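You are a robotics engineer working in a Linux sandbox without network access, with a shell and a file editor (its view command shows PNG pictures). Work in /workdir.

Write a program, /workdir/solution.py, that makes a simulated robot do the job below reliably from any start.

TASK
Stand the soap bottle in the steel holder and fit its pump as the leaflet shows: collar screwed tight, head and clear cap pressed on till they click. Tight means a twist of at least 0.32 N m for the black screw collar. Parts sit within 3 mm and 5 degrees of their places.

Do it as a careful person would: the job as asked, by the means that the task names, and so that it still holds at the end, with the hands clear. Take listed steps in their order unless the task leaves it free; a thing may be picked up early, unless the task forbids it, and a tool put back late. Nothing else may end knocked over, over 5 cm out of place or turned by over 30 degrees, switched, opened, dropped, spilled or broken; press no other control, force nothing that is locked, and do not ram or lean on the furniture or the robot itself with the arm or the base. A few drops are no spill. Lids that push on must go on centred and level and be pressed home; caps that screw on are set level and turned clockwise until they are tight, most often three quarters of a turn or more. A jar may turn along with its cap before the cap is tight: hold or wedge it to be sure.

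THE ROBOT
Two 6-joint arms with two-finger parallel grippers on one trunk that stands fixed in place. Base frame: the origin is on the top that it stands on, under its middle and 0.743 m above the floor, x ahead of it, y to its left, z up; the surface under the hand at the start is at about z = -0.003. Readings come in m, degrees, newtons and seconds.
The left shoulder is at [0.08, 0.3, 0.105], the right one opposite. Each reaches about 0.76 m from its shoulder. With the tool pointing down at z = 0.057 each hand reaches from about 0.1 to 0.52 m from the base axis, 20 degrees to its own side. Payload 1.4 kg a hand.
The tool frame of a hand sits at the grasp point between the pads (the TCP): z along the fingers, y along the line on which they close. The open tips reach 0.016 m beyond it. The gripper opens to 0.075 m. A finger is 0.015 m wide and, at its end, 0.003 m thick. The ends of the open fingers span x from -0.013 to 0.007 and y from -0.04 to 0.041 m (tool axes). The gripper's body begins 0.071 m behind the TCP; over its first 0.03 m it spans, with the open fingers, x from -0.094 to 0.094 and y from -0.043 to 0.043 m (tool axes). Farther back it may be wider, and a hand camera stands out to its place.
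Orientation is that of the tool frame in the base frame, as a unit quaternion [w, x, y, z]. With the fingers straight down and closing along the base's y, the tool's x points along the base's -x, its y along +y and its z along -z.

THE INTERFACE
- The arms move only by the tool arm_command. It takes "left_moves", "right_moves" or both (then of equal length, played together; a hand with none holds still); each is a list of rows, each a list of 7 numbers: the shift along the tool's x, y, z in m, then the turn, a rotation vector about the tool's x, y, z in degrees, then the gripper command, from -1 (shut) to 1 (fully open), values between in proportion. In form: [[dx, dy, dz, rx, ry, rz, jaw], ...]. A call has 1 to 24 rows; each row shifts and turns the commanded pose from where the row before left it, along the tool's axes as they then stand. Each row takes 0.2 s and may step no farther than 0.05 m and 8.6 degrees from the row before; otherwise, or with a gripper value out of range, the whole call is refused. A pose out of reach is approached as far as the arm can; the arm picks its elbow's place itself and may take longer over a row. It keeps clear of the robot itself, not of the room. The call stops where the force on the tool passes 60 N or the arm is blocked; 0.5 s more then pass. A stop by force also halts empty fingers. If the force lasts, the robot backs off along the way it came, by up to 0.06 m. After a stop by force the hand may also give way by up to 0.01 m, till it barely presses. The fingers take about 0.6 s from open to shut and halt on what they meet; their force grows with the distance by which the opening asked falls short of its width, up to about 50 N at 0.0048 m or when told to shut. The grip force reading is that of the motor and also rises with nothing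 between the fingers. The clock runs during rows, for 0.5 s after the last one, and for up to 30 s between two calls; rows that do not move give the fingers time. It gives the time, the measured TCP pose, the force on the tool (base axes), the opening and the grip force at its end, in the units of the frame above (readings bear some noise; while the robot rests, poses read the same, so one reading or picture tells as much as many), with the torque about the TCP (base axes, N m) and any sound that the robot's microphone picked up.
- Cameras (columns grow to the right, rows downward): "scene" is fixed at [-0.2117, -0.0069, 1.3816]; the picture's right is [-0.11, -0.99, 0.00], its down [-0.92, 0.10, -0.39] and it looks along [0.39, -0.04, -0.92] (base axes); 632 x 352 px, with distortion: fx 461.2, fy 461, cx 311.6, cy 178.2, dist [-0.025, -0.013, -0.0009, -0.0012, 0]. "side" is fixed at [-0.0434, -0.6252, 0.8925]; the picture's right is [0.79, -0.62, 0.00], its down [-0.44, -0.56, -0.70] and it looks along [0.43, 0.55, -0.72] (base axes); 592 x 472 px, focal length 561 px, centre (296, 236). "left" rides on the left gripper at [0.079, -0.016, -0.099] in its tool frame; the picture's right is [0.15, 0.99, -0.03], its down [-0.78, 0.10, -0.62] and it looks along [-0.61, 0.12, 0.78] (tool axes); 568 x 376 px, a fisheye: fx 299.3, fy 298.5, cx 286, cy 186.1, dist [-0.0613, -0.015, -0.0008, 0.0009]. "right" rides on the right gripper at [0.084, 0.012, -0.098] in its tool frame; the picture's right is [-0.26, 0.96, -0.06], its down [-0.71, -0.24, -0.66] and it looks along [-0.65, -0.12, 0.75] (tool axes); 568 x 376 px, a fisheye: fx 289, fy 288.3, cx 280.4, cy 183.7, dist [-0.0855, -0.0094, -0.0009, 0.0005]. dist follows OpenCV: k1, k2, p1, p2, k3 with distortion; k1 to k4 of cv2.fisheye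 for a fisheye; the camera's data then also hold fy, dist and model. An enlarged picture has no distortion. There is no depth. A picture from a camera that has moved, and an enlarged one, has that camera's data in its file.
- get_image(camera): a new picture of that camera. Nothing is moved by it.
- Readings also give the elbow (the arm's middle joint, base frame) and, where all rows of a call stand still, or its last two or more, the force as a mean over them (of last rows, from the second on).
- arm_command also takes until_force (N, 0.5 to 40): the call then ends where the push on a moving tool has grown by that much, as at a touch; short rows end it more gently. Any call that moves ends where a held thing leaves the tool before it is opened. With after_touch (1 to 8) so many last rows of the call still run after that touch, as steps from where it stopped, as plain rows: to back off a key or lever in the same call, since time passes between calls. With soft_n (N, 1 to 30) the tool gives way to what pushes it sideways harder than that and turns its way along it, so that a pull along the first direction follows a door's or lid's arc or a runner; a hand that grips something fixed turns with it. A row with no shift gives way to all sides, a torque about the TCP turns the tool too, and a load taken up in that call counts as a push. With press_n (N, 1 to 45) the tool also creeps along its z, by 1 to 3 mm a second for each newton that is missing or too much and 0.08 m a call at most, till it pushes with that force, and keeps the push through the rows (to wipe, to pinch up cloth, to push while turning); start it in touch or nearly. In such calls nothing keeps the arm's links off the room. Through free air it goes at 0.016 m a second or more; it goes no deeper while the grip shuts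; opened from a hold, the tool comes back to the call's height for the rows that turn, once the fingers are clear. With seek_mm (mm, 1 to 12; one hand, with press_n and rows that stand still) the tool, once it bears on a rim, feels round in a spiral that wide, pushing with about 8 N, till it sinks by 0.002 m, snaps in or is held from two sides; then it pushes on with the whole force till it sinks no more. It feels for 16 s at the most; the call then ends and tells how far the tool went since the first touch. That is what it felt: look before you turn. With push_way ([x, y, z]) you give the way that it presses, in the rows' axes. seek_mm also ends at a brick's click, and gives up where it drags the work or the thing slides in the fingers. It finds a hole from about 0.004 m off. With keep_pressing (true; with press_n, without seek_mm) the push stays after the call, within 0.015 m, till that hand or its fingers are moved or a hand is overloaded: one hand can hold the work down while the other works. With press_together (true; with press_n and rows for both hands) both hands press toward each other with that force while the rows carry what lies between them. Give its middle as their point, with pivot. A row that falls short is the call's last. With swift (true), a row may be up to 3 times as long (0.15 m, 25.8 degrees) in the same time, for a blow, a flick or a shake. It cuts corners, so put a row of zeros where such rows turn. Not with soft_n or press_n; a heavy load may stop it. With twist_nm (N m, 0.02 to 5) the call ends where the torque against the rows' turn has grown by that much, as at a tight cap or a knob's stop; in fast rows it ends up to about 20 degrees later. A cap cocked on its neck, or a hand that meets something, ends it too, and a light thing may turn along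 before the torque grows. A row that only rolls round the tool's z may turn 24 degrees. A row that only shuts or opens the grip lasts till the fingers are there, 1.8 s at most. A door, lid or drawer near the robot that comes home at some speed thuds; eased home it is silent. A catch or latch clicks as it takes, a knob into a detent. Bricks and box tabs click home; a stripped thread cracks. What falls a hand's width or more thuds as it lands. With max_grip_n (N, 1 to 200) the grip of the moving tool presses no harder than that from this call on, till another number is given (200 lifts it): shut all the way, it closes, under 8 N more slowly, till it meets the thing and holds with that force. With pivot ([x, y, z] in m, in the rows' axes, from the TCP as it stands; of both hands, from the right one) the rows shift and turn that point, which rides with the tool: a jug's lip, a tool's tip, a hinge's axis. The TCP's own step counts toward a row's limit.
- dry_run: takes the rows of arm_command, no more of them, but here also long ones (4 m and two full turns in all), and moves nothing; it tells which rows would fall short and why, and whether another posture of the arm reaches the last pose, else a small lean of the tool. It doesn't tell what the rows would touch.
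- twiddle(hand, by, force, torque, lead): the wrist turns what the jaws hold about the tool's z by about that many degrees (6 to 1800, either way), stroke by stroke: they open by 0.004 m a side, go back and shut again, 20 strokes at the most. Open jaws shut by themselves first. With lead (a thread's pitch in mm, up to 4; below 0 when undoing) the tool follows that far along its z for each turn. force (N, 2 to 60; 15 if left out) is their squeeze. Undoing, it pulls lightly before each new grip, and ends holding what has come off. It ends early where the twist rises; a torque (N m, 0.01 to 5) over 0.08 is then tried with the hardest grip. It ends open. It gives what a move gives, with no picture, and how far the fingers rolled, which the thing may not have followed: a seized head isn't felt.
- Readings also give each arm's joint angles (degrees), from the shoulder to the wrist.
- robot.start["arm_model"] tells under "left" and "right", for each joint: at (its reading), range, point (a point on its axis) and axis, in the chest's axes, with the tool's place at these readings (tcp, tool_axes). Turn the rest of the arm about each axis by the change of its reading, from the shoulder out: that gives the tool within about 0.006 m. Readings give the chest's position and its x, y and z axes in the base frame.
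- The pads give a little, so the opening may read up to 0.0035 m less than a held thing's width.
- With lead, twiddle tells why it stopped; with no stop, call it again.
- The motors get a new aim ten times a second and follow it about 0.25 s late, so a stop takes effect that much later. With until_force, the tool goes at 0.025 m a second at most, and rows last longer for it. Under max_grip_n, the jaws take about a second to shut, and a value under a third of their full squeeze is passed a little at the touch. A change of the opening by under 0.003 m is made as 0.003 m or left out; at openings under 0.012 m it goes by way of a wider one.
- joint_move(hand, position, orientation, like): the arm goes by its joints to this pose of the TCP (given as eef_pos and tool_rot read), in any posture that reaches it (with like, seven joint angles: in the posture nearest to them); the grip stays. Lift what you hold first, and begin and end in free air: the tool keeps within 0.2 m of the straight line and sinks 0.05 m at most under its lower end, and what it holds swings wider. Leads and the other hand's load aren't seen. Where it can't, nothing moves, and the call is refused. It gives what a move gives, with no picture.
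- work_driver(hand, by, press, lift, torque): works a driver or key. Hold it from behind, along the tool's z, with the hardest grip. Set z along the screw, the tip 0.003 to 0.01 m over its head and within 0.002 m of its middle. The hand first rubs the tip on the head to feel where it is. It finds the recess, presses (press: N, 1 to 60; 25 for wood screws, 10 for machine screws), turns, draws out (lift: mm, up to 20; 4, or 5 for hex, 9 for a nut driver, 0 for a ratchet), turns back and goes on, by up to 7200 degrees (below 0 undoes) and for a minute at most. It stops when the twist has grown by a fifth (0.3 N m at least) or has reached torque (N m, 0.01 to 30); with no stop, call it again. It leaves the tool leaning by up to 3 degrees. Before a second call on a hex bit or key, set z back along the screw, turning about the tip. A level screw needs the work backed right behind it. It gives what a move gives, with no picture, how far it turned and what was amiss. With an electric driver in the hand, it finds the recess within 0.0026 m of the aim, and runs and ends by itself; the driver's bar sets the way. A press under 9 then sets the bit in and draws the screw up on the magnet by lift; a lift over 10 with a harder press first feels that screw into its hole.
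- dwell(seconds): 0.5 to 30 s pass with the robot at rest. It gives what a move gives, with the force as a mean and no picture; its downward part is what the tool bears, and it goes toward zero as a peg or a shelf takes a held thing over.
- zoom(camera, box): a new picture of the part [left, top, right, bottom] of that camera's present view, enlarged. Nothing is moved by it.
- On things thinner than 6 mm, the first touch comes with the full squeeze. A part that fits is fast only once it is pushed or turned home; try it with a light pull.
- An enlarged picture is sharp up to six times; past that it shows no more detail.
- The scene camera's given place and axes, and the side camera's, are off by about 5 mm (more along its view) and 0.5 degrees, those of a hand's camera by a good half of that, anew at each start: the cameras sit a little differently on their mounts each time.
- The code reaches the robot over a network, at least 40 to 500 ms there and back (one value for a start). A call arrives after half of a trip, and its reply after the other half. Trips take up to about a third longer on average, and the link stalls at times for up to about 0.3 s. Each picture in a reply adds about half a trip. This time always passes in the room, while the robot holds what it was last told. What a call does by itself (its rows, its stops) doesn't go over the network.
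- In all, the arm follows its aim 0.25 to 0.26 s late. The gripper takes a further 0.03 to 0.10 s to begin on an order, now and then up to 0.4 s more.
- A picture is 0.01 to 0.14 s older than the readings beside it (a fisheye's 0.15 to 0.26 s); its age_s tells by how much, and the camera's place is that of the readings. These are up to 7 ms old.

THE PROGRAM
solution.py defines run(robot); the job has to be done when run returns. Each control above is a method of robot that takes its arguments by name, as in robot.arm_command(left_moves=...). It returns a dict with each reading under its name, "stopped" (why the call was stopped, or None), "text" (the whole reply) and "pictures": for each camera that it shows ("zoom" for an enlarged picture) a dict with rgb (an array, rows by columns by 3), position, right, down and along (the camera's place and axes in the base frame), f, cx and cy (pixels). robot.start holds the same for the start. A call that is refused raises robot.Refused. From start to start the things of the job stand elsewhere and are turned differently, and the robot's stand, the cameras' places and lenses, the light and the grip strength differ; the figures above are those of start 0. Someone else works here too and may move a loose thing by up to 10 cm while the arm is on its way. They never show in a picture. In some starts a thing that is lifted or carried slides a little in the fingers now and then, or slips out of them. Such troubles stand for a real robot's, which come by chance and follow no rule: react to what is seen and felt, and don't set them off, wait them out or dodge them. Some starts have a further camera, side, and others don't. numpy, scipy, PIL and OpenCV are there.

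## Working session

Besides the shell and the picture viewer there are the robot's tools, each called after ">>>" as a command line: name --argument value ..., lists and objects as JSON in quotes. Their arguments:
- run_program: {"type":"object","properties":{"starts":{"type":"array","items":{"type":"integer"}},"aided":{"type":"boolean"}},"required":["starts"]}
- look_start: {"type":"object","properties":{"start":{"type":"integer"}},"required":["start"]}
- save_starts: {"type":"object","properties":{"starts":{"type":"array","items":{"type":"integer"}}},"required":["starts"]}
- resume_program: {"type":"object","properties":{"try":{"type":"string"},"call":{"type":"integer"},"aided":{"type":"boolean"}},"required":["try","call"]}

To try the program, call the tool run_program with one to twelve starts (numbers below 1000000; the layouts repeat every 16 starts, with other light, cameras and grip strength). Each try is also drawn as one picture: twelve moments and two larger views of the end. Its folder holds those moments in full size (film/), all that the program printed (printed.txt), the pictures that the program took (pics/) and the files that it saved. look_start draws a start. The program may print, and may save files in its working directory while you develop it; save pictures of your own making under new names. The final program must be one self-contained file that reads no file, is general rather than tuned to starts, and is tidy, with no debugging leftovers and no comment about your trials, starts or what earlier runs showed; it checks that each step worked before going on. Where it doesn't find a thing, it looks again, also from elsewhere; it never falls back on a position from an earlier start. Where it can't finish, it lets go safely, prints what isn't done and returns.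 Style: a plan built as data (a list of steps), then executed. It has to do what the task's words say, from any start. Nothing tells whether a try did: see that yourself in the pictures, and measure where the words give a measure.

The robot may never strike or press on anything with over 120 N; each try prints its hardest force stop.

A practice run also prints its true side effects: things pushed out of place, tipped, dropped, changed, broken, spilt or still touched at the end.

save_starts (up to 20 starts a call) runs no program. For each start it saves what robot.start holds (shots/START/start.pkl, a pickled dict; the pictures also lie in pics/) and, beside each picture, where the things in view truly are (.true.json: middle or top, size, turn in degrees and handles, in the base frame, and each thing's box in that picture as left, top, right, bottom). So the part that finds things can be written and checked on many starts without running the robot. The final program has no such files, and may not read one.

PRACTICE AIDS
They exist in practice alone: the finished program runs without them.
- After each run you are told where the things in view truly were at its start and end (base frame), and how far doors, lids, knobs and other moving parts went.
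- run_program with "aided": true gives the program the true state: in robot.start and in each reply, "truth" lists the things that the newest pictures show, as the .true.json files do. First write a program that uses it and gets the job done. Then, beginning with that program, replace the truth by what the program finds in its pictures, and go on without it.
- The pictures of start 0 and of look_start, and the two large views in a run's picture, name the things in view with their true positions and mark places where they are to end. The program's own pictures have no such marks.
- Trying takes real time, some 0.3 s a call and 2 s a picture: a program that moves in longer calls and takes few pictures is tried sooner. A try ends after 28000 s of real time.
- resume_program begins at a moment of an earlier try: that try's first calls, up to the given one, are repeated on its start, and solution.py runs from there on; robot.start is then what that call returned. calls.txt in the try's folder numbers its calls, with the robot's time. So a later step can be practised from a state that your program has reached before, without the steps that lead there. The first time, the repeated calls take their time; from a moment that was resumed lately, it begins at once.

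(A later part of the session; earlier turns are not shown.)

```bash
cd /workdir && cat src/00_head.py src/10_geom.py src/55_arm.py src/60_things.py
```

```text
"""Stands the soap bottle in the steel holder and fits pump, collar, head and clear cap."""
import contextlib
import functools
import heapq
import itertools
import math
from collections import namedtuple

import cv2
import numpy as np
from numpy.linalg import inv, norm
from scipy.spatial import ConvexHull
from scipy.spatial.transform import Rotation

MM = 0.001
DEG = math.pi / 180
UP = np.array([0.0, 0.0, 1.0])


class Setback(Exception):
    """A step did not work; it may be tried again."""
# ---------------------------------------------------------------- poses (4 x 4 matrices)

def turn(vector):
    """The pose that turns by a rotation vector."""
    result = np.eye(4)
    result[:3, :3] = cv2.Rodrigues(np.array(vector, float))[0]
    return result


def shift(x=0.0, y=0.0, z=0.0):
    result = np.eye(4)
    result[:3, 3] = x, y, z
    return result


def turn_x(angle):
    return turn([angle, 0, 0])


def turn_y(angle):
    return turn([0, angle, 0])


def turn_z(angle):
    return turn([0, 0, angle])


def scaled(factor):
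    return np.diag([factor, factor, factor, 1.0])


def place(pose):
    return pose[:3, 3].copy()


def axis(pose, index=2):
    return pose[:3, index].copy()


def at(point, pose):
    """The orientation of a pose, put at a point."""
    result = pose.copy()
    result[:3, 3] = point
    return result


def apply(pose, points):
    return np.asarray(points) @ pose[:3, :3].T + pose[:3, 3]


def from_steps(steps):
    """The pose for three shifts and a rotation vector."""
    return at(steps[:3], turn(steps[3:6]))


def to_steps(pose):
    return np.r_[pose[:3, 3], Rotation.from_matrix(pose[:3, :3]).as_rotvec()]


def doubts(distance, angle):
    """Spreads for the six steps of a pose, from mm and degrees."""
    return [distance * MM] * 3 + [angle * DEG] * 3


def about(point, rotation):
    """A rotation carried out about a point."""
    return shift(*point) @ rotation @ shift(*-np.asarray(point))


def unit(vectors):
    return vectors / (norm(vectors, axis=-1, keepdims=True) + 1e-12)


def angle_between(a, b):
    return math.atan2(norm(np.cross(a, b)), np.dot(a, b))


def align(a, b):
    """The smallest rotation that takes direction a to direction b."""
    normal = np.cross(a, b)
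    if norm(normal) < 1e-9:
        normal = np.cross(a, np.roll(a, 1) + [0.1, 0.2, 0.4])
    return turn(unit(normal) * angle_between(a, b))


def heading(vector):
    return math.atan2(vector[1], vector[0])


def wrap(angle, period=2 * math.pi):
    return (angle + period / 2) % period - period / 2


def straight(start, end, step, step_angle=6 * DEG):
    """Poses along the straight way from start (left out) to end."""
    rotation = to_steps(inv(start) @ end)[3:]
    way = place(end) - place(start)
    count = int(max(norm(way) / step, norm(rotation) / step_angle)) + 1
    return [at(place(start) + way * part, start @ turn(rotation * part))
            for part in np.arange(1, count + 1) / count]


def hand_pose(point, facing, lean=0.0, roll=0.0):
    """A tool pose: fingers down, then leant so that they point toward the heading `facing`."""
    return at(point, turn_z(facing) @ turn_y(math.pi - lean) @ turn_z(roll))
# ---------------------------------------------------------------- arms

class Chain:
    """Kinematics of one arm. Joints: base, shoulder, elbow, wrist pitch, wrist swing, roll."""

    SHOULDER, UPPER, FORE, FORE_RISE, WRIST = 0.02, 0.264, 0.245, 0.06, 0.074
    TOOL = shift(0.1663, 0, -0.044) @ turn_y(90 * DEG)
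    LOW = np.array([-145, -55, -68, -87, -87, -117]) * DEG
    HIGH = np.array([145, 118, 85, 87, 87, 117]) * DEG
    RAISED = np.array([0, -32, -4, 83, 0, 0]) * DEG

    def __init__(self, start, name):
        points = np.array(start["arm_model"][name]["point"]) + start["chest position"]
        self.base = np.r_[points[0, :2], points[1, 2]]

    def frames(self, q):
        """The poses of shoulder, elbow, wrist, hand and tool."""
        shoulder = at(self.base, turn_z(q[0])) @ at([self.SHOULDER, 0, 0], turn_y(q[1]))
        elbow = shoulder @ at([0, 0, self.UPPER], turn_y(q[2]))
        wrist = elbow @ at([self.FORE, 0, self.FORE_RISE], turn_y(q[3]))
        hand = wrist @ at([self.WRIST, 0, 0], turn_z(q[4]))
        return shoulder, elbow, wrist, hand, hand @ turn_x(q[5]) @ self.TOOL

    def tool(self, q):
        return self.frames(q)[-1]

    def joints(self, tool):
        """The joint angles for a tool pose, limits aside, or None if it is too far."""
        hand = tool @ inv(self.TOOL)
        reach = place(hand) - self.base
        base = heading(reach)
        local = turn_z(-base) @ hand
        swing = math.asin(np.clip(local[1, 0], -1, 1))
        pitch = wrap(math.atan2(-local[2, 0], local[0, 0]) - 1) + 1
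        rolled = turn_z(-swing) @ turn_y(-pitch) @ local
        x = math.hypot(*reach[:2]) - self.SHOULDER - self.WRIST * math.cos(pitch)
        z = reach[2] + self.WRIST * math.sin(pitch)
        fore = math.hypot(self.FORE, self.FORE_RISE)
        cosine = (x * x + z * z - self.UPPER ** 2 - fore ** 2) / (2 * self.UPPER * fore)
        if abs(cosine) > 1:
            return None
        bend = math.acos(cosine)
        shoulder = math.atan2(x, z) - math.atan2(fore * math.sin(bend), self.UPPER + fore * cosine)
        elbow = bend - math.atan2(self.FORE, self.FORE_RISE)
        return np.array([base, shoulder, elbow, pitch - shoulder - elbow, swing,
                         math.atan2(rolled[2, 1], rolled[1, 1])])


class Arm:
    """One arm, moved by true tool poses: the joints' offsets and friction are allowed for."""

    SLACK = np.array([0.3, 0.6, 0.45, 0.47, 0.5, 0.5]) * DEG  # how far a joint trails its aim
    STIFFNESS = np.array([80, 80, 80, 10, 10, 10])  # N m for each radian that it trails
    STRAIN = 23 * DEG  # how far a joint may trail before the arm counts as blocked
    WIDEST = 0.075
    ROWS = 24

    def __init__(self, robot, name):
        self.robot, self.name = robot, name
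        self.chain = Chain(robot.start, name)
        self.parked = Chain.RAISED + [math.copysign(40 * DEG, self.chain.base[1]), 0, 0, 0, 0, 0]
        self.offset = np.zeros(6)  # true joint angles less their readings
        self.drift = np.eye(4)  # what the offsets leave over, about the present posture
        self.mishaps = []  # postures in which the present step went wrong
        self.width = self.WIDEST
        self.load = None  # the thing in the fingers
        self.hold = None  # its pose in the tool's frame
        self.source = None  # and the pose that it was taken from
        self.note(robot.start)
        self.aim = self.q.copy()
        self.lens = robot.start["pictures"][name]
        self.mount = inv(self.chain.tool(self.q)) @ camera_pose(self.lens)
        self.links, self.hand, self.finger = link_shapes(), hand_shape(self.mount), finger_shape()

    def note(self, reply):
        """Takes over the readings of a reply."""
        read = shift(*reply[self.name + "_eef_pos"])
        read[:3, :3] = Rotation.from_quat(np.roll(reply[self.name + "_tool_rot"], -1)).as_matrix()
        self.q = self.chain.joints(read)
        self.opening = reply[self.name + "_opening"]
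        self.force = np.array(reply[self.name + "_wrist_force"])
        self.torque = np.array(reply[self.name + "_ft_torque"])
        self.clicked = "snap" in (reply.get("heard") or "")

    @property
    def tool(self):
        return self.tool_at(self.q)

    def tool_at(self, q):
        return self.drift @ self.chain.tool(q + self.offset)

    def bodies(self, q, opening):
        """Upper arm, forearm, wrist, hand and the two fingers."""
        frames = [self.drift @ frame for frame in self.chain.frames(q + self.offset)]
        return [*map(Body, self.links, frames), Body(self.hand, frames[-1]),
                *both_fingers(self.finger, frames[-1], opening)]

    def bearing(self, point):
        return heading(point - self.chain.base)

    def joints(self, tool, margin=1.0 * DEG):
        """The joint readings at a true tool pose, or None if it is out of reach."""
        q = self.chain.joints(inv(self.drift) @ tool)
        if q is None:
            return None
        q -= self.offset
        return q if np.all((q > Chain.LOW + margin) & (q < Chain.HIGH - margin)) else None

    def needed(self, tool):
        q = self.joints(tool, 0.0)
        if q is None:
            raise Setback(f"the {self.name} hand can't reach that far")
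        return q

    def distrust(self, q):
        """How much has gone wrong about a posture: 1 for each mishap right there."""
        return sum(max(1 - norm(q - other) / (30 * DEG), 0) for other in self.mishaps)

    @property
    def gripping(self):
        """Whether something keeps the fingers from closing as far as they are told."""
        return self.opening > self.width + 4 * MM

    def rows(self, aims):
        """Joint aims as the argument of a call."""
        jaw = float(np.clip(2 * self.width / self.WIDEST - 1, -1, 1))
        poses = [self.chain.tool(q) for q in (self.aim, *aims)]
        steps = [to_steps(inv(a) @ b) for a, b in zip(poses, poses[1:])]
        return {self.name + "_moves": [[*step[:3].round(6).tolist(), *(step[3:] / DEG).round(4).tolist(), jaw]
                                       for step in steps]}

    def play(self, aims, free=True, **options):
        """Moves through joint aims. `free`: they end with nothing pushing on the hand.

        A soft load may seem to leave the fingers as it gives; if it is still there, the move goes on.
        """
        aims, alarms = np.clip(aims, Chain.LOW, Chain.HIGH), 0
        while len(aims):
            aims = np.vstack([self.spaced(start, end, 1.38) for start, end in zip([self.aim, *aims], aims)])
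            batch = aims[:self.ROWS]
            reply = self.robot.arm_command(**self.rows(batch), **options)
            self.note(reply)
            stop = reply["stopped"] or "out of reach" * ("out of reach" in reply["text"])
            self.aim = self.q.copy() if stop else batch[-1]
            aims = aims[np.argmin(norm(batch - self.q, axis=1)) if stop else self.ROWS:]
            alarms += bool(stop)
            if self.load and not self.gripping:
                raise Setback(f"the {self.load.name} is not in the fingers")
            if stop and ("left the tool" not in stop or alarms > 4):
                raise Setback(f"the {self.name} arm: {stop}")
        if free:
            self.aim = self.q + np.clip(self.aim - self.q, -1.2 * self.SLACK, 1.2 * self.SLACK)

    def follow(self, path, free=True):
        """Moves through joint readings, each joint aimed ahead by its slack."""
        aims, lead, last = [], self.aim - self.q, self.q
        for q in path:
            lead = np.clip(lead + 3 * (q - last), -0.85 * self.SLACK, 0.85 * self.SLACK)
            aims.append(q + lead)
            last = q
        self.play(aims, free)

    def spaced(self, start, end, pace=1.0):
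        """Joint readings from start (left out) to end, a row apart at the given share of full pace."""
        poses = [self.chain.tool(q) for q in np.linspace(start, end, 7)]
        steps = np.array([to_steps(inv(a) @ b) for a, b in zip(poses, poses[1:])])
        rows = max(norm(steps[:, :3], axis=1).max() / 0.034, norm(steps[:, 3:], axis=1).max() / 0.1)
        return np.linspace(start, end, int(6 * rows / pace) + 2)[1:]

    def line(self, tool, step=6 * MM, free=True):
        """Moves straight to a true tool pose, by a step a row."""
        self.follow([self.needed(pose) for pose in straight(self.tool, tool, step, 4 * DEG)], free)

    def above(self, tool, height):
        """The pose that high over a tool pose, leant outward only as far as it must be."""
        goal = shift(z=height) @ tool
        sideways = np.cross(unit((place(goal) - self.chain.base) * [1, 1, 0]), UP)
        leant = (about(place(goal), turn(sideways * lean * DEG)) @ goal for lean in range(0, 40, 2))
        return next((pose for pose in leant if self.joints(pose) is not None), goal)

    def rise(self, height):
        self.line(self.above(self.tool, height))

    def settle(self, tool, point=(0, 0, 0), within=0.6 * MM, tries=10):
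        """Nudges the joints till a point of the tool is where the pose `tool` puts it."""
        goal = self.needed(tool)
        eager = np.full(6, 0.55)
        for _ in range(tries):
            miss = (apply(tool, point) - apply(self.tool, point)) * [1, 1, 0.5]
            if norm(miss) < within and norm(to_steps(inv(self.tool) @ tool)[3:]) < 0.8 * DEG:
                break
            before, error = self.q, goal - self.q
            wanted = np.abs(error) > np.array([0.04, 0.06, 0.06, 0.08, 0.1, 0.25]) * DEG
            self.play([self.q + wanted * (error + np.sign(error) * eager * self.SLACK)])
            stuck = wanted & ((self.q - before) * np.sign(error) < 0.3 * np.abs(error))
            passed = wanted & ((goal - self.q) * np.sign(error) < -0.05 * DEG)
            eager = np.clip(eager + 0.2 * stuck - 0.2 * passed, 0.3, 1.6)

    def give(self, q, point):
        """How far each joint trails its aim for each newton with which a point of the hand bears down."""
        local = apply(inv(self.tool_at(q)), point)
        drops = [point[2] - apply(self.tool_at(q + nudge), local)[2] for nudge in 1e-5 * np.eye(6)]
        return np.divide(drops, 1e-5 * self.STIFFNESS)

    def strength(self, q, point):
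        """The hardest push that may be asked there: neither a joint nor the hand may trail too far."""
        give = self.give(q, point)
        return self.STRAIN / max(np.abs(give).max(), 2.4 * give ** 2 @ self.STIFFNESS)

    def push(self, point, force):
        """Bears down on a point, more and more, up to about a force or till something clicks.

        Where the hand twists under the load, it is steered back.
        """
        start, give, twist = self.tool, self.give(self.q, point), 0.0
        most = min(1.3 * force, self.strength(self.q, point))
        while most > 12 and "fall short" in self.robot.dry_run(**self.rows([self.q + most * give]))["text"]:
            most *= 0.9
        for asked in np.linspace(0, most, int(most / 5) + 2)[1:]:
            twist += 0.7 * to_steps(self.tool @ inv(start))[5]
            q = self.joints(about(point, turn_z(-np.clip(twist, -6 * DEG, 6 * DEG))) @ start, -math.pi)
            try:
                self.play([q + (asked - less) * give for less in (2.5, 0, 0)], free=False)
            except Setback:
                if self.clicked or asked < 12:
                    break
                return self.push(point, 0.65 * asked)
            if self.clicked or self.force[2] > force + 4:
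                break
        return self.clicked

    def relax(self):
        """Takes the force out of the joints where they stand."""
        for _ in range(2):
            self.play(self.spaced(self.aim, self.q, 0.5), free=False)

    def grip(self, width, force=200):
        self.width = min(width, self.WIDEST)
        if abs(self.width - self.opening) > MM:
            self.play([self.aim], max_grip_n=force)

    def view(self, point, radius):
        """An enlarged picture of a ball about a point."""
        camera = self.tool @ self.mount
        fingers = both_fingers(self.finger, inv(self.mount), self.opening)
        return View(zoom_on(self.robot, self.name, self.lens, camera, point, radius), camera,
                    [(finger, 0.8 * MM) for finger in fingers])
# ---------------------------------------------------------------- the things of the job

# How a part is taken: at which heights on its axis, how wide it is there, from which sides while it
# stands and while it lies, with what force at most, and how far it is lifted.
Grip = namedtuple("Grip", "heights width standing lying force lift")
# How it goes on its base: the heights of its origin at which it is lined up, at which it comes to rest
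# and at which it is home; the turns that it may have, the push before it is let go, the hand's most lean.
Seat = namedtuple("Seat", "base stops rest home period push lean")

ALL_ROUND, SQUARE, ENDS, SIDES = range(0, 360, 10), range(0, 360, 90), (0, 180), (90, 270)
GRIPS = {  # grips after the first serve to get a part out of a corner
    "bottle": [Grip((60, 72), 44.2, SQUARE, ENDS, 35, 45)],
    "pump": [Grip((15,), 17.3, ALL_ROUND, ENDS, 35, 112)],
    "collar": [Grip((12.5,), 37.4, ALL_ROUND, ENDS, 200, 55), Grip((13,), 26, (), SIDES, 20, 40)],
    "head": [Grip((12.5,), 20.1, (*range(-20, 21, 10), *range(160, 201, 10)), SQUARE, 200, 40)],
    "cap": [Grip((34,), 37.5, ALL_ROUND, ENDS, 6, 55), Grip((25,), 50, (), SIDES, 6, 40)],
}
SEATS = {
    "bottle": Seat("holder", (52, 36), 10.5, 10.5, 90, 4, 80),
    "pump": Seat("bottle", (218, 143), 106, 106, 10, 4, 80),
    "collar": Seat("pump", (55, 6), -5, -13, 10, 3, 45),
    "head": Seat("pump", (60, 43.5), 38.5, 28, 90, 48, 36),
    "cap": Seat("collar", (78, 65, 30), 20, 18.2, 10, 4, 80),
}


def rests(tilts, step, spins=(0,), period=360):
    """Orientations: spun about the own axis, then tilted, then turned about the vertical by steps."""
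    return [turn_z(yaw * DEG) @ turn_y(tilt * DEG) @ turn_z(spin * DEG)
            for tilt in tilts for yaw in np.arange(0, period, step) for spin in spins]


class Thing:
    """A thing on the table: its shape, its colour, the ways it can rest, and where it is."""

    def __init__(self, name, shape, colour, rough_rests, fine_rests, rare_rests=()):
        """The colour is told from the table's, in logarithms. Rare rests show only from nearby."""
        self.name, self.shape, self.colour = name, shape, colour
        self.rough_rests, self.fine_rests, self.rare_rests = rough_rests, fine_rests, list(rare_rests)
        self.grip, self.seat = GRIPS.get(name, [None])[0], SEATS.get(name)
        self.pose, self.size = None, np.eye(4)
        self.not_at = []  # places at which it seemed to be from afar, but isn't
        self.clicked = False
        self.stuck = False  # pushed on so hard that pulling at it would lift the bottle

    def body(self, pose=None):
        return Body(self.shape, (self.pose if pose is None else pose) @ self.size)

    def on_axis(self, height, pose=None):
        return apply(self.body(pose).frame, [0, 0, height * MM])

    def middle(self, pose=None):
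        return self.on_axis(self.shape.middle[2] / MM, pose)

    def heights(self, pose=None):
        """Those of its lowest and highest point."""
        heights = apply(self.body(pose).frame, np.vstack(self.shape.corners))[:, 2]
        return heights.min(), heights.max()

    @property
    def top(self):
        return self.on_axis(np.vstack(self.shape.corners)[:, 2].max() / MM)

    @property
    def width(self):
        """Where it is gripped."""
        return self.grip.width * MM * self.size[0, 0]

    @property
    def tilt(self):
        return angle_between(axis(self.pose), UP)


def all_things():
    """In the order in which they are looked for."""
    blue, white, black = (-0.7, -0.48, -0.18), (0.17, 0.24, 0.37), (-1.15, -1.03, -0.84)
    steel, brown, glass = (-0.11, -0.02, 0.14), (-0.6, -0.92, -1.3), (-0.3, -0.14, 0.03)
    toward_robot = [turn_z(yaw * DEG) for yaw in range(-160, -20, 4)]
    upright, overturned = rests([0], 360), rests([180], 360)
    return {thing.name: thing for thing in (
        Thing("leaflet", leaflet_shape(), white, toward_robot, toward_robot),
        Thing("holder", holder_shape(), steel, rests([0], 30, period=90), rests([0], 7.5, period=90)),
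        Thing("rack", rack_shape(), blue, rests([0], 6), rests([0], 4)),
        Thing("board", board_shape(), blue, rests([0], 6, period=180), rests([0], 4, period=180)),
        Thing("bottle", bottle_shape(), brown, rests([0], 15, period=90) + rests([90], 15),
              rests([0], 10, period=90) + rests([13], 45, range(0, 90, 15)) + rests([90], 7.5)),
        Thing("pump", pump_shape(), white, rests([83], 10), rests([83], 5), upright),
        Thing("collar", collar_shape(), black, upright + rests([90], 72),
              upright + rests([13], 45) + rests([90], 15), overturned),
        Thing("head", head_shape(), white, rests([0], 90) + rests([90], 72, [90]),
              rests([0], 15) + rests([90], 20, (60, 120, 180, 240, 300)) + rests([72], 20),
              rests([180], 15)),
        Thing("cap", cap_shape(), glass, upright + rests([90], 15, period=180),
              upright + rests([90], 7.5, period=180), rests([80], 15)))}


def sweep(view, thing, poses, radius, detail, by_colour=0.4):
    """Slides a thing from each pose over a picture, staying level: a (score, pose) for each."""
    scale = view.magnification(np.mean([thing.middle(pose) for pose in poses], axis=0))
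    shrink = max(1, round(np.ptp(thing.shape.points, axis=0).max() * scale / detail))
    span, found = int(radius * scale / shrink) + 1, []
    for pose in poses:
        body = thing.body(pose)
        scores = edge_scores(view, [body], span, shrink, screened=radius < 0.023)
        if by_colour:
            scores += by_colour * outline_scores(view, body, thing.colour, span, shrink)
        score, moved = summit(scores, shrink)
        middle = apply(body.frame, thing.shape.points.mean(axis=0))
        found.append((score, shift(*view.on_level(view.pixels(middle) + moved, middle[2]) - middle) @ pose))
    return found


def best_first(found):
    return sorted(found, key=lambda entry: -entry[0])


def distinct(found, distance, angle):
    """Those of some (score, pose) that lie so many mm or degrees from all earlier ones."""
    kept = []
    for score, pose in found:
        if all(norm(to_steps(inv(pose) @ other) / doubts(distance, angle)) > 1 for other in kept):
            kept.append(pose)
            yield score, pose


def search(view, thing, spots, radius, possible):
    """Looks for a thing within a radius of spots on the ground: possible (score, pose), best first."""
    def laid(spots, rests):
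        rests = [shift(z=-thing.heights(rest)[0]) @ at(-thing.middle(rest) * [1, 1, 0], rest) for rest in rests]
        return [shift(*spot) @ rest for spot in spots for rest in rests]
    detail, most = {"cap": (40, 16), "leaflet": (28, 16)}.get(thing.name, (28, 8))
    places, found = [], []
    for _, pose in best_first(sweep(view, thing, laid(spots, thing.rough_rests), radius, detail)):
        spot = np.r_[thing.middle(pose)[:2], spots[0][2]]
        if len(places) < most and all(norm(spot - other) > 0.025 for other in places) and possible(pose):
            places.append(spot)
    for spot in places:
        tried = []
        for rough, pose in best_first(sweep(view, thing, laid([spot], thing.fine_rests), 0.02, 50))[:3]:
            fine, pose = refine(view, thing, pose, 1 + min(thing.shape.radius // 0.04, 3))
            tried.append(((rough + fine) / 2, pose))
        found.append(best_first(tried)[0])
    return list(distinct((entry for entry in best_first(found) if possible(entry[1])), 30, 20))


def refine(view, thing, pose, shrink):
    """Lays a thing's shape closely over a picture: its score and pose."""
    middle, flat = thing.middle(pose), thing.shape.radius > 0.075

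    def moved(values):
        return about(middle, from_steps(values)) @ pose

    def arrange(values):
        size = np.diag([*1 + values[6] + values[7:], 1 + values[6], 1])
        return [view.pose], [thing.body(moved(values) @ size)]
    tilt, stretch = (0.3 * DEG, 0.015) if flat else (4 * DEG, 1e-4)
    match = fit([view], arrange, [4 * MM, 4 * MM, 3 * MM, tilt, tilt, 6 * DEG, 0.02, stretch, stretch],
                (2 + 2 * shrink, 2 + 2 * shrink, 2 + shrink, 2 + shrink, 3, 2, 2))
    return match.score, moved(match.values)
```

```bash
cd /workdir && cat src/70_bench.py src/85_grasp.py
```

```text
# ---------------------------------------------------------------- the table and ways across it

ROOMY = 0.04  # more room than this is as good as any


def gaps_to(bodies, obstacles, levels=()):
    """The room that bodies have, beyond their berths, over each level and to each obstacle."""
    points = np.vstack([apply(body.frame, body.shape.skin) for body in bodies])
    berths = np.concatenate([np.full(len(body.shape.skin), body.shape.berth) for body in bodies])
    gaps = [np.min(points[:, 2] - berths) - level for level in levels]
    for shape, frame in obstacles:
        local = apply(inv(frame), points)
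        near = norm(local - shape.middle, axis=1) < shape.radius + ROOMY + berths
        gaps.append(np.min(shape.gaps(local[near]) - berths[near]) if near.any() else ROOMY)
    return np.minimum(gaps, ROOMY)


def within_limits(q):
    return np.clip(q, Chain.LOW + 3 * DEG, Chain.HIGH - 3 * DEG)


def detour(clear, start, goal):
    """Grows ways at random from two postures, mostly upward, till they meet: the stops to the goal."""
    dice = np.random.default_rng(0)
    outs, backs = [[start]], [[goal]]
    for ways, others in ((outs, backs), (backs, outs)) * 100:
        way = ways[dice.integers(len(ways))]
        q = within_limits(way[-1] + dice.uniform(0, 0.5) * (Chain.RAISED - way[-1] + dice.normal(0, 0.6, 6)))
        if clear([way[-1], q]):
            ways.append([*way, q])
            others.sort(key=lambda other: -norm(other[-1] - q))
            if clear([q, others[-1][-1]]):
                return outs[-1][1:] + backs[-1][::-1]
    return None


class Bench:
    """The robot and all that is known about the table before it."""

    def __init__(self, robot):
        self.robot = robot
        self.arms = [Arm(robot, name) for name in ("left", "right")]
        self.cameras = {name: camera_pose(picture) for name, picture in robot.start["pictures"].items()
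                        if name in ("scene", "side")}
        bases = [arm.chain.base for arm in self.arms]
        self.stand, self.fence = Body(stand_shape(bases), np.eye(4)), Body(fence_shape(bases), np.eye(4))
        self.things = all_things()
        self.stack = [self.things["holder"]]  # what is put together so far, from the bottom up
        self.table, self.scale = 0.0, 1.0
        self.leeway = 0.0  # how much of their berths the hands give up for a part that is hard to get at

    def other(self, arm):
        return self.arms[arm is self.arms[0]]

    def nearest_first(self, point):
        return sorted(self.arms, key=lambda arm: norm(arm.chain.base - point))

    def resting(self, but=()):
        """The things whose places are known and that no hand holds."""
        left_out = [*but, *(arm.load for arm in self.arms)]
        return [thing for thing in self.things.values()
                if thing.pose is not None and thing not in left_out]

    @property
    def floor(self):
        """The height to travel and look above: clear of small parts, and of whatever is missing."""
        heights = [thing.heights(np.eye(4))[1] for thing in self.things.values()
                   if thing.pose is None and thing.name != "leaflet"]
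        return self.table + max([0.045, *heights])

    def ground(self, point):
        """The point of the table or of a board that lies under a point."""
        boards = [thing for thing in self.resting() if thing.name in ("rack", "board")]
        low = np.array([*point[:2], self.table + 2 * MM])
        raised = any(board.shape.gaps(apply(inv(board.body().frame), [low]))[0] < 0 for board in boards)
        return np.array([*point[:2], self.table + raised * 7.6 * MM * self.scale])

    def obstacles(self, arm, but=()):
        other = self.other(arm)
        held = [other.load.body(other.tool @ other.hold)] if other.load else []
        return [*(thing.body() for thing in self.resting(but)), self.stand, self.fence,
                *other.bodies(other.q, other.opening), *held]

    def halo(self):
        """More room round the leaflet, which stands where the outstretched arms are least exact."""
        return [thing.body(thing.pose @ shift(side * 0.035, -0.03, 0.02))
                for thing in self.resting() if thing.name == "leaflet" for side in (-1, 1)]

    def rooms(self, arm, q, obstacles, opening=None, laden=False):
        """An arm's room in a posture, with its load if laden: over the floor, over the table,
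        to each obstacle and to itself."""
        upper, *bodies = arm.bodies(q, arm.opening if opening is None else opening)
        tool = bodies[2].frame
        if laden and arm.load:
            bodies.append(arm.load.body(tool @ arm.hold))
        camera = apply(tool @ arm.mount, [[0, 0, -0.02]])
        own = min(link.shape.gaps(apply(inv(link.frame), camera))[0] for link in (upper, bodies[0]))
        ahead = (place(tool @ inv(Chain.TOOL)) - arm.chain.base) @ axis(turn_z(q[0]), 0)
        return np.r_[gaps_to(bodies, obstacles, (self.floor, self.table)), gaps_to(bodies[2:], [upper]),
                     own - 0.03, ahead - 0.02]

    def room(self, arm, q, obstacles, opening=None, laden=False):
        """The least of these, the floor aside."""
        return self.rooms(arm, q, obstacles, opening, laden)[1:].min()

    def route(self, arm, goal, winding=False):
        """Postures to pass on the way to a goal: the lowest way that keeps clear.

        What is close at one of its ends may be close near that end.
        """
        obstacles = self.obstacles(arm) + self.halo()
        ends = [(q, self.rooms(arm, q, obstacles, laden=True)) for q in (arm.q, goal)]

        def tilt(q):
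            return angle_between(axis(arm.tool_at(q) @ arm.hold), UP)

        def passable(q, wanted):
            if arm.load and arm.load.name == "bottle" and tilt(q) > max(tilt(arm.q), tilt(goal)) + 18 * DEG:
                return False
            eased = [rooms - 2 * MM + (4 * wanted - np.minimum(rooms, 0)) * norm(q - end) for end, rooms in ends]
            return np.all(self.rooms(arm, q, obstacles, laden=True) > np.minimum(wanted, np.minimum(*eased)))

        def clear(stops, wanted=0.008):
            return all(passable(q, wanted) for start, end in zip(stops, stops[1:])
                       for q in arm.spaced(start, end, 0.5)[::-1])
        lifts = [(0, 0), (6, 0), (12, 0), (20, 0), (8, 12), (30, 0), (15, 20), (25, 30), (45, 15)]
        for wanted, (up, back) in itertools.product((0.035, 0.02, 0.008), lifts):
            lift = np.array([0, -back, -up, up + back, 0, 0]) * DEG
            stops = [*(within_limits(q + lift) for q, _ in ends if up), goal]
            if clear([arm.q, *stops], wanted):
                return stops
        if winding:
            return detour(functools.partial(clear, wanted=0.02), arm.q, goal) or detour(clear, arm.q, goal)
        return None

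    def draw_up(self, arm):
        """Lifts a hand a little, unless that brings it closer to something; False if it doesn't."""
        obstacles, q = self.obstacles(arm), arm.joints(arm.above(arm.tool, 0.025))
        wanted = min(self.room(arm, arm.q, obstacles, laden=True) - 3 * MM, 0.01)
        if q is None or self.room(arm, q, obstacles, laden=True) < wanted:
            return False
        arm.rise(0.025)
        return True

    def travel(self, arm, goal):
        """Takes an arm to a posture through free air."""
        for _ in range(4):
            stops = self.route(arm, goal, winding=True)
            if stops or not self.draw_up(arm):
                break
        if stops is None:
            raise Setback(f"there is no clear way for the {arm.name} arm")
        for stop in stops:
            arm.follow(arm.spaced(arm.q, stop, 0.5 if arm.load else 1.0))

    def park(self, *arms):
        """Raises arms and turns them to their own sides, one that has a free way there first."""
        away = [arm for arm in arms if np.abs(arm.parked - arm.q).max() > 2 * DEG]
        for winding in (True, False) * (len(away) > 1):
            away.sort(key=lambda arm: self.route(arm, arm.parked, winding) is None)
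        for arm in away:
            self.travel(arm, arm.parked)
        for arm in arms:
            arm.drift = np.eye(4)

    def look_from(self, arm, point, distances, cost, avoid=()):
        """Aims a hand's camera at a point, along the free line of sight whose cost is least.

        It takes the first of the distances that it can; False if there is none.
        """
        lens, options = place(arm.mount), []
        arm.grip(arm.WIDEST)
        sight = unit([0.02, 0, 0.016] - lens)
        for swing, lean, roll in itertools.product(range(-120, 121, 15), range(0, 76, 15), range(-90, 91, 45)):
            tool = hand_pose((0, 0, 0), arm.bearing(point) + swing * DEG, lean * DEG, roll * DEG)
            q = arm.joints(at(point - apply(tool, lens + distances[0] * sight), tool), 3 * DEG)
            if q is not None:
                effort = 0.12 * norm(q[4:]) + 0.05 * norm(q - arm.q) + 0.5 * arm.distrust(q)
                options.append((cost(apply(tool, sight)) + effort, q))
        obstacles, halo = self.obstacles(arm) + list(avoid), self.halo()
        for _, q in sorted(options, key=lambda option: option[0]):
            eye = place(arm.tool_at(q) @ arm.mount)
            near = point + 0.045 * unit(eye - point)
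            if (self.rooms(arm, q, obstacles + halo).min() > 0.018
                    and not any(shape.hides(apply(inv(frame), [near]), apply(inv(frame), eye), 6 * MM)[0]
                                for shape, frame in obstacles) and self.route(arm, q)):
                self.travel(arm, q)
                return True
        return len(distances) > 1 and self.look_from(arm, point, distances[1:], cost, avoid)

    def view(self, arm, point, radius, subjects):
        """A hand's view of some things; all else that is known may hide them."""
        view = arm.view(point, radius)
        other = self.other(arm)
        view.fixtures = [(thing.body(), 1.5 * MM) for thing in self.resting(subjects)
                         if thing.name not in ("board", "leaflet")]
        view.fixtures += [(body, 1.5 * MM) for body in other.bodies(other.q, other.opening)[3:]]
        if arm.load and arm.load not in subjects:
            view.riders.append((arm.load.body(inv(arm.mount) @ arm.hold), 2 * MM))
        return view


def slanted(facing, descent):
    """A cost for lines of sight: how far they are off the one with that heading and descent."""
    return functools.partial(angle_between, axis(turn_z(facing) @ turn_y(descent), 0))
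# ---------------------------------------------------------------- taking parts and putting them down

PADS = np.array([1, 0, 8]) * MM  # the middle of the pads' ends, in the tool's frame
CLEARANCE = 16 * MM  # how much wider than a part the fingers open
LEANS = np.arange(-30, 52, 3) * DEG
NO_WAY = np.inf, None
SETTLES = 23 * DEG  # a part that is let go no farther than this from a rest falls into it


def pads_at(point, facing, lean):
    return hand_pose(point, facing, lean) @ shift(*-PADS)


def choices(bench, arm, options, lift, opening, but=(), margin=4 * DEG, push=0):
    """The (cost, tool) options that the arm can come down to, easiest first.

    Awkward postures, tight places and lack of strength for a push add to the cost.
    """
    obstacles, queue = bench.obstacles(arm, but), []
    for number, (cost, tool) in enumerate(options):
        postures = (arm.joints(shift(z=up) @ tool, margin) for up in (lift, lift / 2, 0.01, 0))
        postures = list(itertools.takewhile(lambda q: q is not None, postures))
        if len(postures) == 4 and (distrust := max(map(arm.distrust, postures))) < 1.4:
            cost += abs(angle_between(axis(tool), -UP) - 12 * DEG) + 0.3 * norm(postures[-1][4:]) + 3 * distrust
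            if push > 10:
                cost += 8 * max(1 - arm.strength(postures[-1], apply(tool, PADS)) / (1.25 * push), 0)
            heapq.heappush(queue, (cost, number, tool, postures))
    while queue:
        cost, number, tool, postures = heapq.heappop(queue)
        if not postures:
            yield cost, tool
        elif (least := bench.room(arm, postures.pop(), obstacles, opening)) > -bench.leeway:
            room = min(least + 8 * MM, *(bench.room(arm, q, obstacles, opening) for q in postures))
            if room > MM - bench.leeway:
                heapq.heappush(queue, (cost + 150 * max(0.009 - room, 0), number, tool, []))


def grasps(part):
    """Tool poses at which a part can be taken as it rests; the fingers close across its axis."""
    along = axis(part.pose)
    if abs(along[2]) > 0.7:
        frame = part.pose if along[2] > 0 else part.pose @ turn_x(math.pi)
        sides, leans = part.grip.standing, LEANS[::2]
    else:
        frame, sides, leans = turn_z(heading(along)), part.grip.lying, LEANS
    floor = part.heights()[0] + 2.5 * MM
    for height, side, lean in itertools.product(part.grip.heights, sides, leans):
        tool = at(part.on_axis(height), frame) @ pads_at((0, 0, 0), side * DEG, lean)
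        tips = apply(tool, block((-5, 7), (0,), (16,)) * MM)[:, 2].min()
        yield 0.01 * height, shift(z=max(floor - tips, 0)) @ tool


def seat_pose(bench, part, height, spin):
    """The pose of a part on the axis of its base, turned by a spin against the bottle."""
    bottle = bench.stack[:2][-1]
    return at(bench.things[part.seat.base].on_axis(height), turn_z(heading(axis(bottle.pose, 0)) + spin))


def ways_to_seat(bench, arm, part, hold, margin=4 * DEG):
    """Tool poses at which a part, held so, rests in its seat."""
    seat = part.seat
    tools = (seat_pose(bench, part, seat.rest, spin * DEG) @ inv(hold) for spin in range(0, 360, seat.period))
    options = [(0, tool) for tool in tools if angle_between(axis(tool), -UP) < seat.lean * DEG - margin]
    lift = (seat.stops[0] - seat.rest) * MM * bench.scale
    return choices(bench, arm, options, lift, part.width + CLEARANCE, [part], margin, seat.push)


def free_spots(bench, arm, part):
    """The roomiest level places within easy reach."""
    things = [thing.body() for thing in bench.resting([part]) if thing.name != "board"] + [bench.stand]
    found = []
    for swing, reach in itertools.product(range(-40, 41, 10), np.arange(0.18, 0.37, 0.03)):
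        spot = bench.ground(arm.chain.base + reach * axis(turn_z(swing * DEG), 0))
        if all(bench.ground(spot + beside)[2] == spot[2] for beside in ring(part.shape.radius + 0.012, 0, 8)):
            room = min(shape.gaps(apply(inv(frame), [spot + 0.01 * UP]))[0] for shape, frame in things)
            found.append((min(room, 0.12) - 0.15 * norm(spot - part.middle()), spot))
    return [spot for _, spot in best_first(found)[:5]]


def ways_to_rest(bench, arm, part, hold, tilt, spots):
    """Tool poses at which a part, held so, touches the ground and settles with about that tilt.

    One that is left lying is laid across the arm's reach, where the hand can lean the most.
    """
    options = []
    for lean in LEANS:
        off = abs(angle_between(axis(hand_pose(UP, 0, lean) @ hold), UP) - tilt)
        for spot, swing in itertools.product(spots if off < SETTLES else (), range(-105, 106, 15)):
            tool = hand_pose(spot, arm.bearing(spot) + swing * DEG, lean)
            foot = np.r_[part.middle(tool @ hold)[:2], part.heights(tool @ hold)[0]]
            lengthwise = abs(axis(tool @ hold) @ unit(spot - arm.chain.base))
            options.append((5 * off + 4 * math.sin(tilt) * lengthwise, shift(*spot - foot) @ tool))
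    return choices(bench, arm, options, 0.04, part.width + CLEARANCE, [part])


def best_grasp(bench, arm, part, tilt):
    """The easiest tool pose on a part from which an arm can seat it or, with a tilt given, rest it so."""
    options = [(cost, tool) for cost, tool in grasps(part) if arm.joints(tool) is not None]
    if tilt is not None:
        spots = free_spots(bench, arm, part)
        options = [(5 * min(abs(angle_between(axis(hand_pose(UP, 0, lean) @ inv(tool) @ part.pose), UP) - tilt)
                            for lean in LEANS[1:-1:2]), tool) for _, tool in options]
    least, best = np.inf, None
    for cost, tool in choices(bench, arm, options, part.grip.lift * MM, part.width + CLEARANCE, [part]):
        if cost > least or tilt is not None and best is not None:
            break
        hold = inv(tool) @ part.pose
        ways = (ways_to_seat(bench, arm, part, hold) if tilt is None
                else ways_to_rest(bench, arm, part, hold, tilt, spots))
        cost += 2 * next(ways, NO_WAY)[0]
        if cost < least:
            least, best = cost, tool
    return best


def next_tilts(part):
    """What a grasp may serve for, best first: to seat a part (None), to rest it a quarter turn
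    nearer to upright, or just to move it."""
    quarters = round(part.tilt / (90 * DEG))
    return [None, *(90 * DEG * np.arange(max(quarters - 1, 0), quarters + 1))]


def plan_grasp(bench, part):
    """An arm, its tool pose on the part, and the tilt with which to rest the part first, if any."""
    for bench.leeway, part.grip, tilt, arm in itertools.product(
            (0, 5 * MM), GRIPS[part.name], next_tilts(part), bench.nearest_first(part.middle())):
        if any(arm.joints(tool) is not None for _, tool in grasps(part)):
            bench.park(bench.other(arm))
            tool = best_grasp(bench, arm, part, tilt)
            if tool is not None:
                return arm, tool, tilt
    raise Setback(f"no hand can take the {part.name} where it is")


def plan_rest(bench, arm, part, tilt):
    """The tool pose at which to rest a held part with a tilt, if it can be so that the next grasp gets on."""
    ways, tried = ways_to_rest(bench, arm, part, arm.hold, tilt, free_spots(bench, arm, part)), []
    for _, tool in itertools.islice(distinct(ways, 40, 25), 20):
        pose = tool @ arm.hold
        along = math.cos(tilt) * UP + math.sin(tilt) * unit(axis(pose) * [1, 1, 0])
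        settled = about(part.middle(pose), align(axis(pose), along)) @ pose
        part.pose = shift(z=part.heights(pose)[0] - part.heights(settled)[0]) @ settled
        if any(best_grasp(bench, arm, part, then) is not None for then in next_tilts(part)[:-1]):
            return tool
        tried.append(tool)
    if not tried:
        raise Setback(f"there is no place to stand the {part.name} up")
    return tried[0]


def pick(bench, arm, part, tool):
    """Comes down on a part, following it by eye, grips it and lifts it."""
    grip, width = part.grip, part.width
    heights = [0.04] * int(part.heights()[1] - tool[2, 3] > 0.02) + [0.02, 0, 0]
    bench.travel(arm, arm.needed(arm.above(tool, heights[0] + 0.025)))
    arm.grip(width + CLEARANCE)
    for height in heights:
        before = part.pose
        measure(bench, [arm], part, 0.05)
        tool = part.pose @ inv(before) @ tool
        if norm(place(tool) + height * UP - place(arm.tool)) > 4 * MM:
            arm.line(shift(z=height) @ tool)
    arm.settle(tool, PADS, MM, 5)
    arm.grip(0, grip.force)
    if not 0.78 * width < arm.opening < width + 6 * MM:
        raise Setback(f"the fingers did not close on the {part.name}")
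    arm.load, arm.hold, arm.source = part, inv(arm.tool) @ part.pose, part.pose
    arm.rise(grip.lift * MM)
    measure(bench, [arm], part, 4)


def let_go(arm, lift):
    part, arm.load = arm.load, None
    arm.relax()
    part.pose = arm.tool @ arm.hold
    arm.grip(max(arm.opening, part.width) + CLEARANCE)
    arm.rise(lift)


def put_down(bench, arm, tool, lift):
    bench.travel(arm, arm.needed(shift(z=lift) @ tool))
    arm.line(shift(z=-3 * MM) @ tool, 4 * MM, free=False)
    let_go(arm, 0.04)


def fetch(bench, part):
    """Takes a located part so that it can be seated, standing it up first if need be: the arm."""
    for _ in range(5):
        arm, tool, tilt = plan_grasp(bench, part)
        pick(bench, arm, part, tool)
        if tilt is None:
            return arm
        put_down(bench, arm, plan_rest(bench, arm, part, tilt), 0.04)
        locate(bench, part)
    raise Setback(f"the {part.name} won't stand up")


def put_back(bench, arm):
    """Puts a hand's load where it was taken from, or else on any free spot."""
    part = arm.load
    lift, spots = part.grip.lift * MM, free_spots(bench, arm, part)
    ways = [choices(bench, arm, [(0, arm.source @ inv(arm.hold))], lift, part.width, [part], DEG)]
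    ways += [ways_to_rest(bench, arm, part, arm.hold, tilt * DEG, spots) for tilt in (0, 90, 180)]
    for height, options in zip((lift, 0.04, 0.04, 0.04), ways):
        for _, tool in options:
            return put_down(bench, arm, tool, height)
    raise Setback(f"there is no place to put the {part.name} down")


def sort_out_load(bench, arm):
    """Relaxes an arm and opens its hand, unless that holds a part which would fall."""
    with contextlib.suppress(Setback):
        arm.relax()
    if part := arm.load:
        part.pose = arm.tool @ arm.hold
        beside, above, *_ = misfit(bench, part, part.seat.rest)
        if not arm.gripping:
            arm.load, part.pose = None, seat_pose(bench, part, part.seat.rest, 0) if beside < 0.02 else None
        elif beside < 3 * MM and above < (-2 if part.name == "head" else 3) * MM:
            arm.load = None
    if arm.gripping and not arm.load:
        arm.grip(arm.opening + CLEARANCE)


def stand_down(bench):
    """After a setback: frees both hands, puts down what they hold and parks them."""
    for arm in bench.arms:
        arm.mishaps.append(arm.q)
        sort_out_load(bench, arm)
    for arm in sorted(bench.arms, key=lambda arm: -arm.tool[2, 3]):
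        with contextlib.suppress(Setback):
            for _ in range(6):
                if bench.room(arm, arm.q, bench.obstacles(arm), laden=True) < 0.012:
                    arm.rise(0.025)
    for arm in bench.arms:
        if arm.load:
            bench.park(bench.other(arm))
            put_back(bench, arm)
    bench.park(*bench.arms)
```

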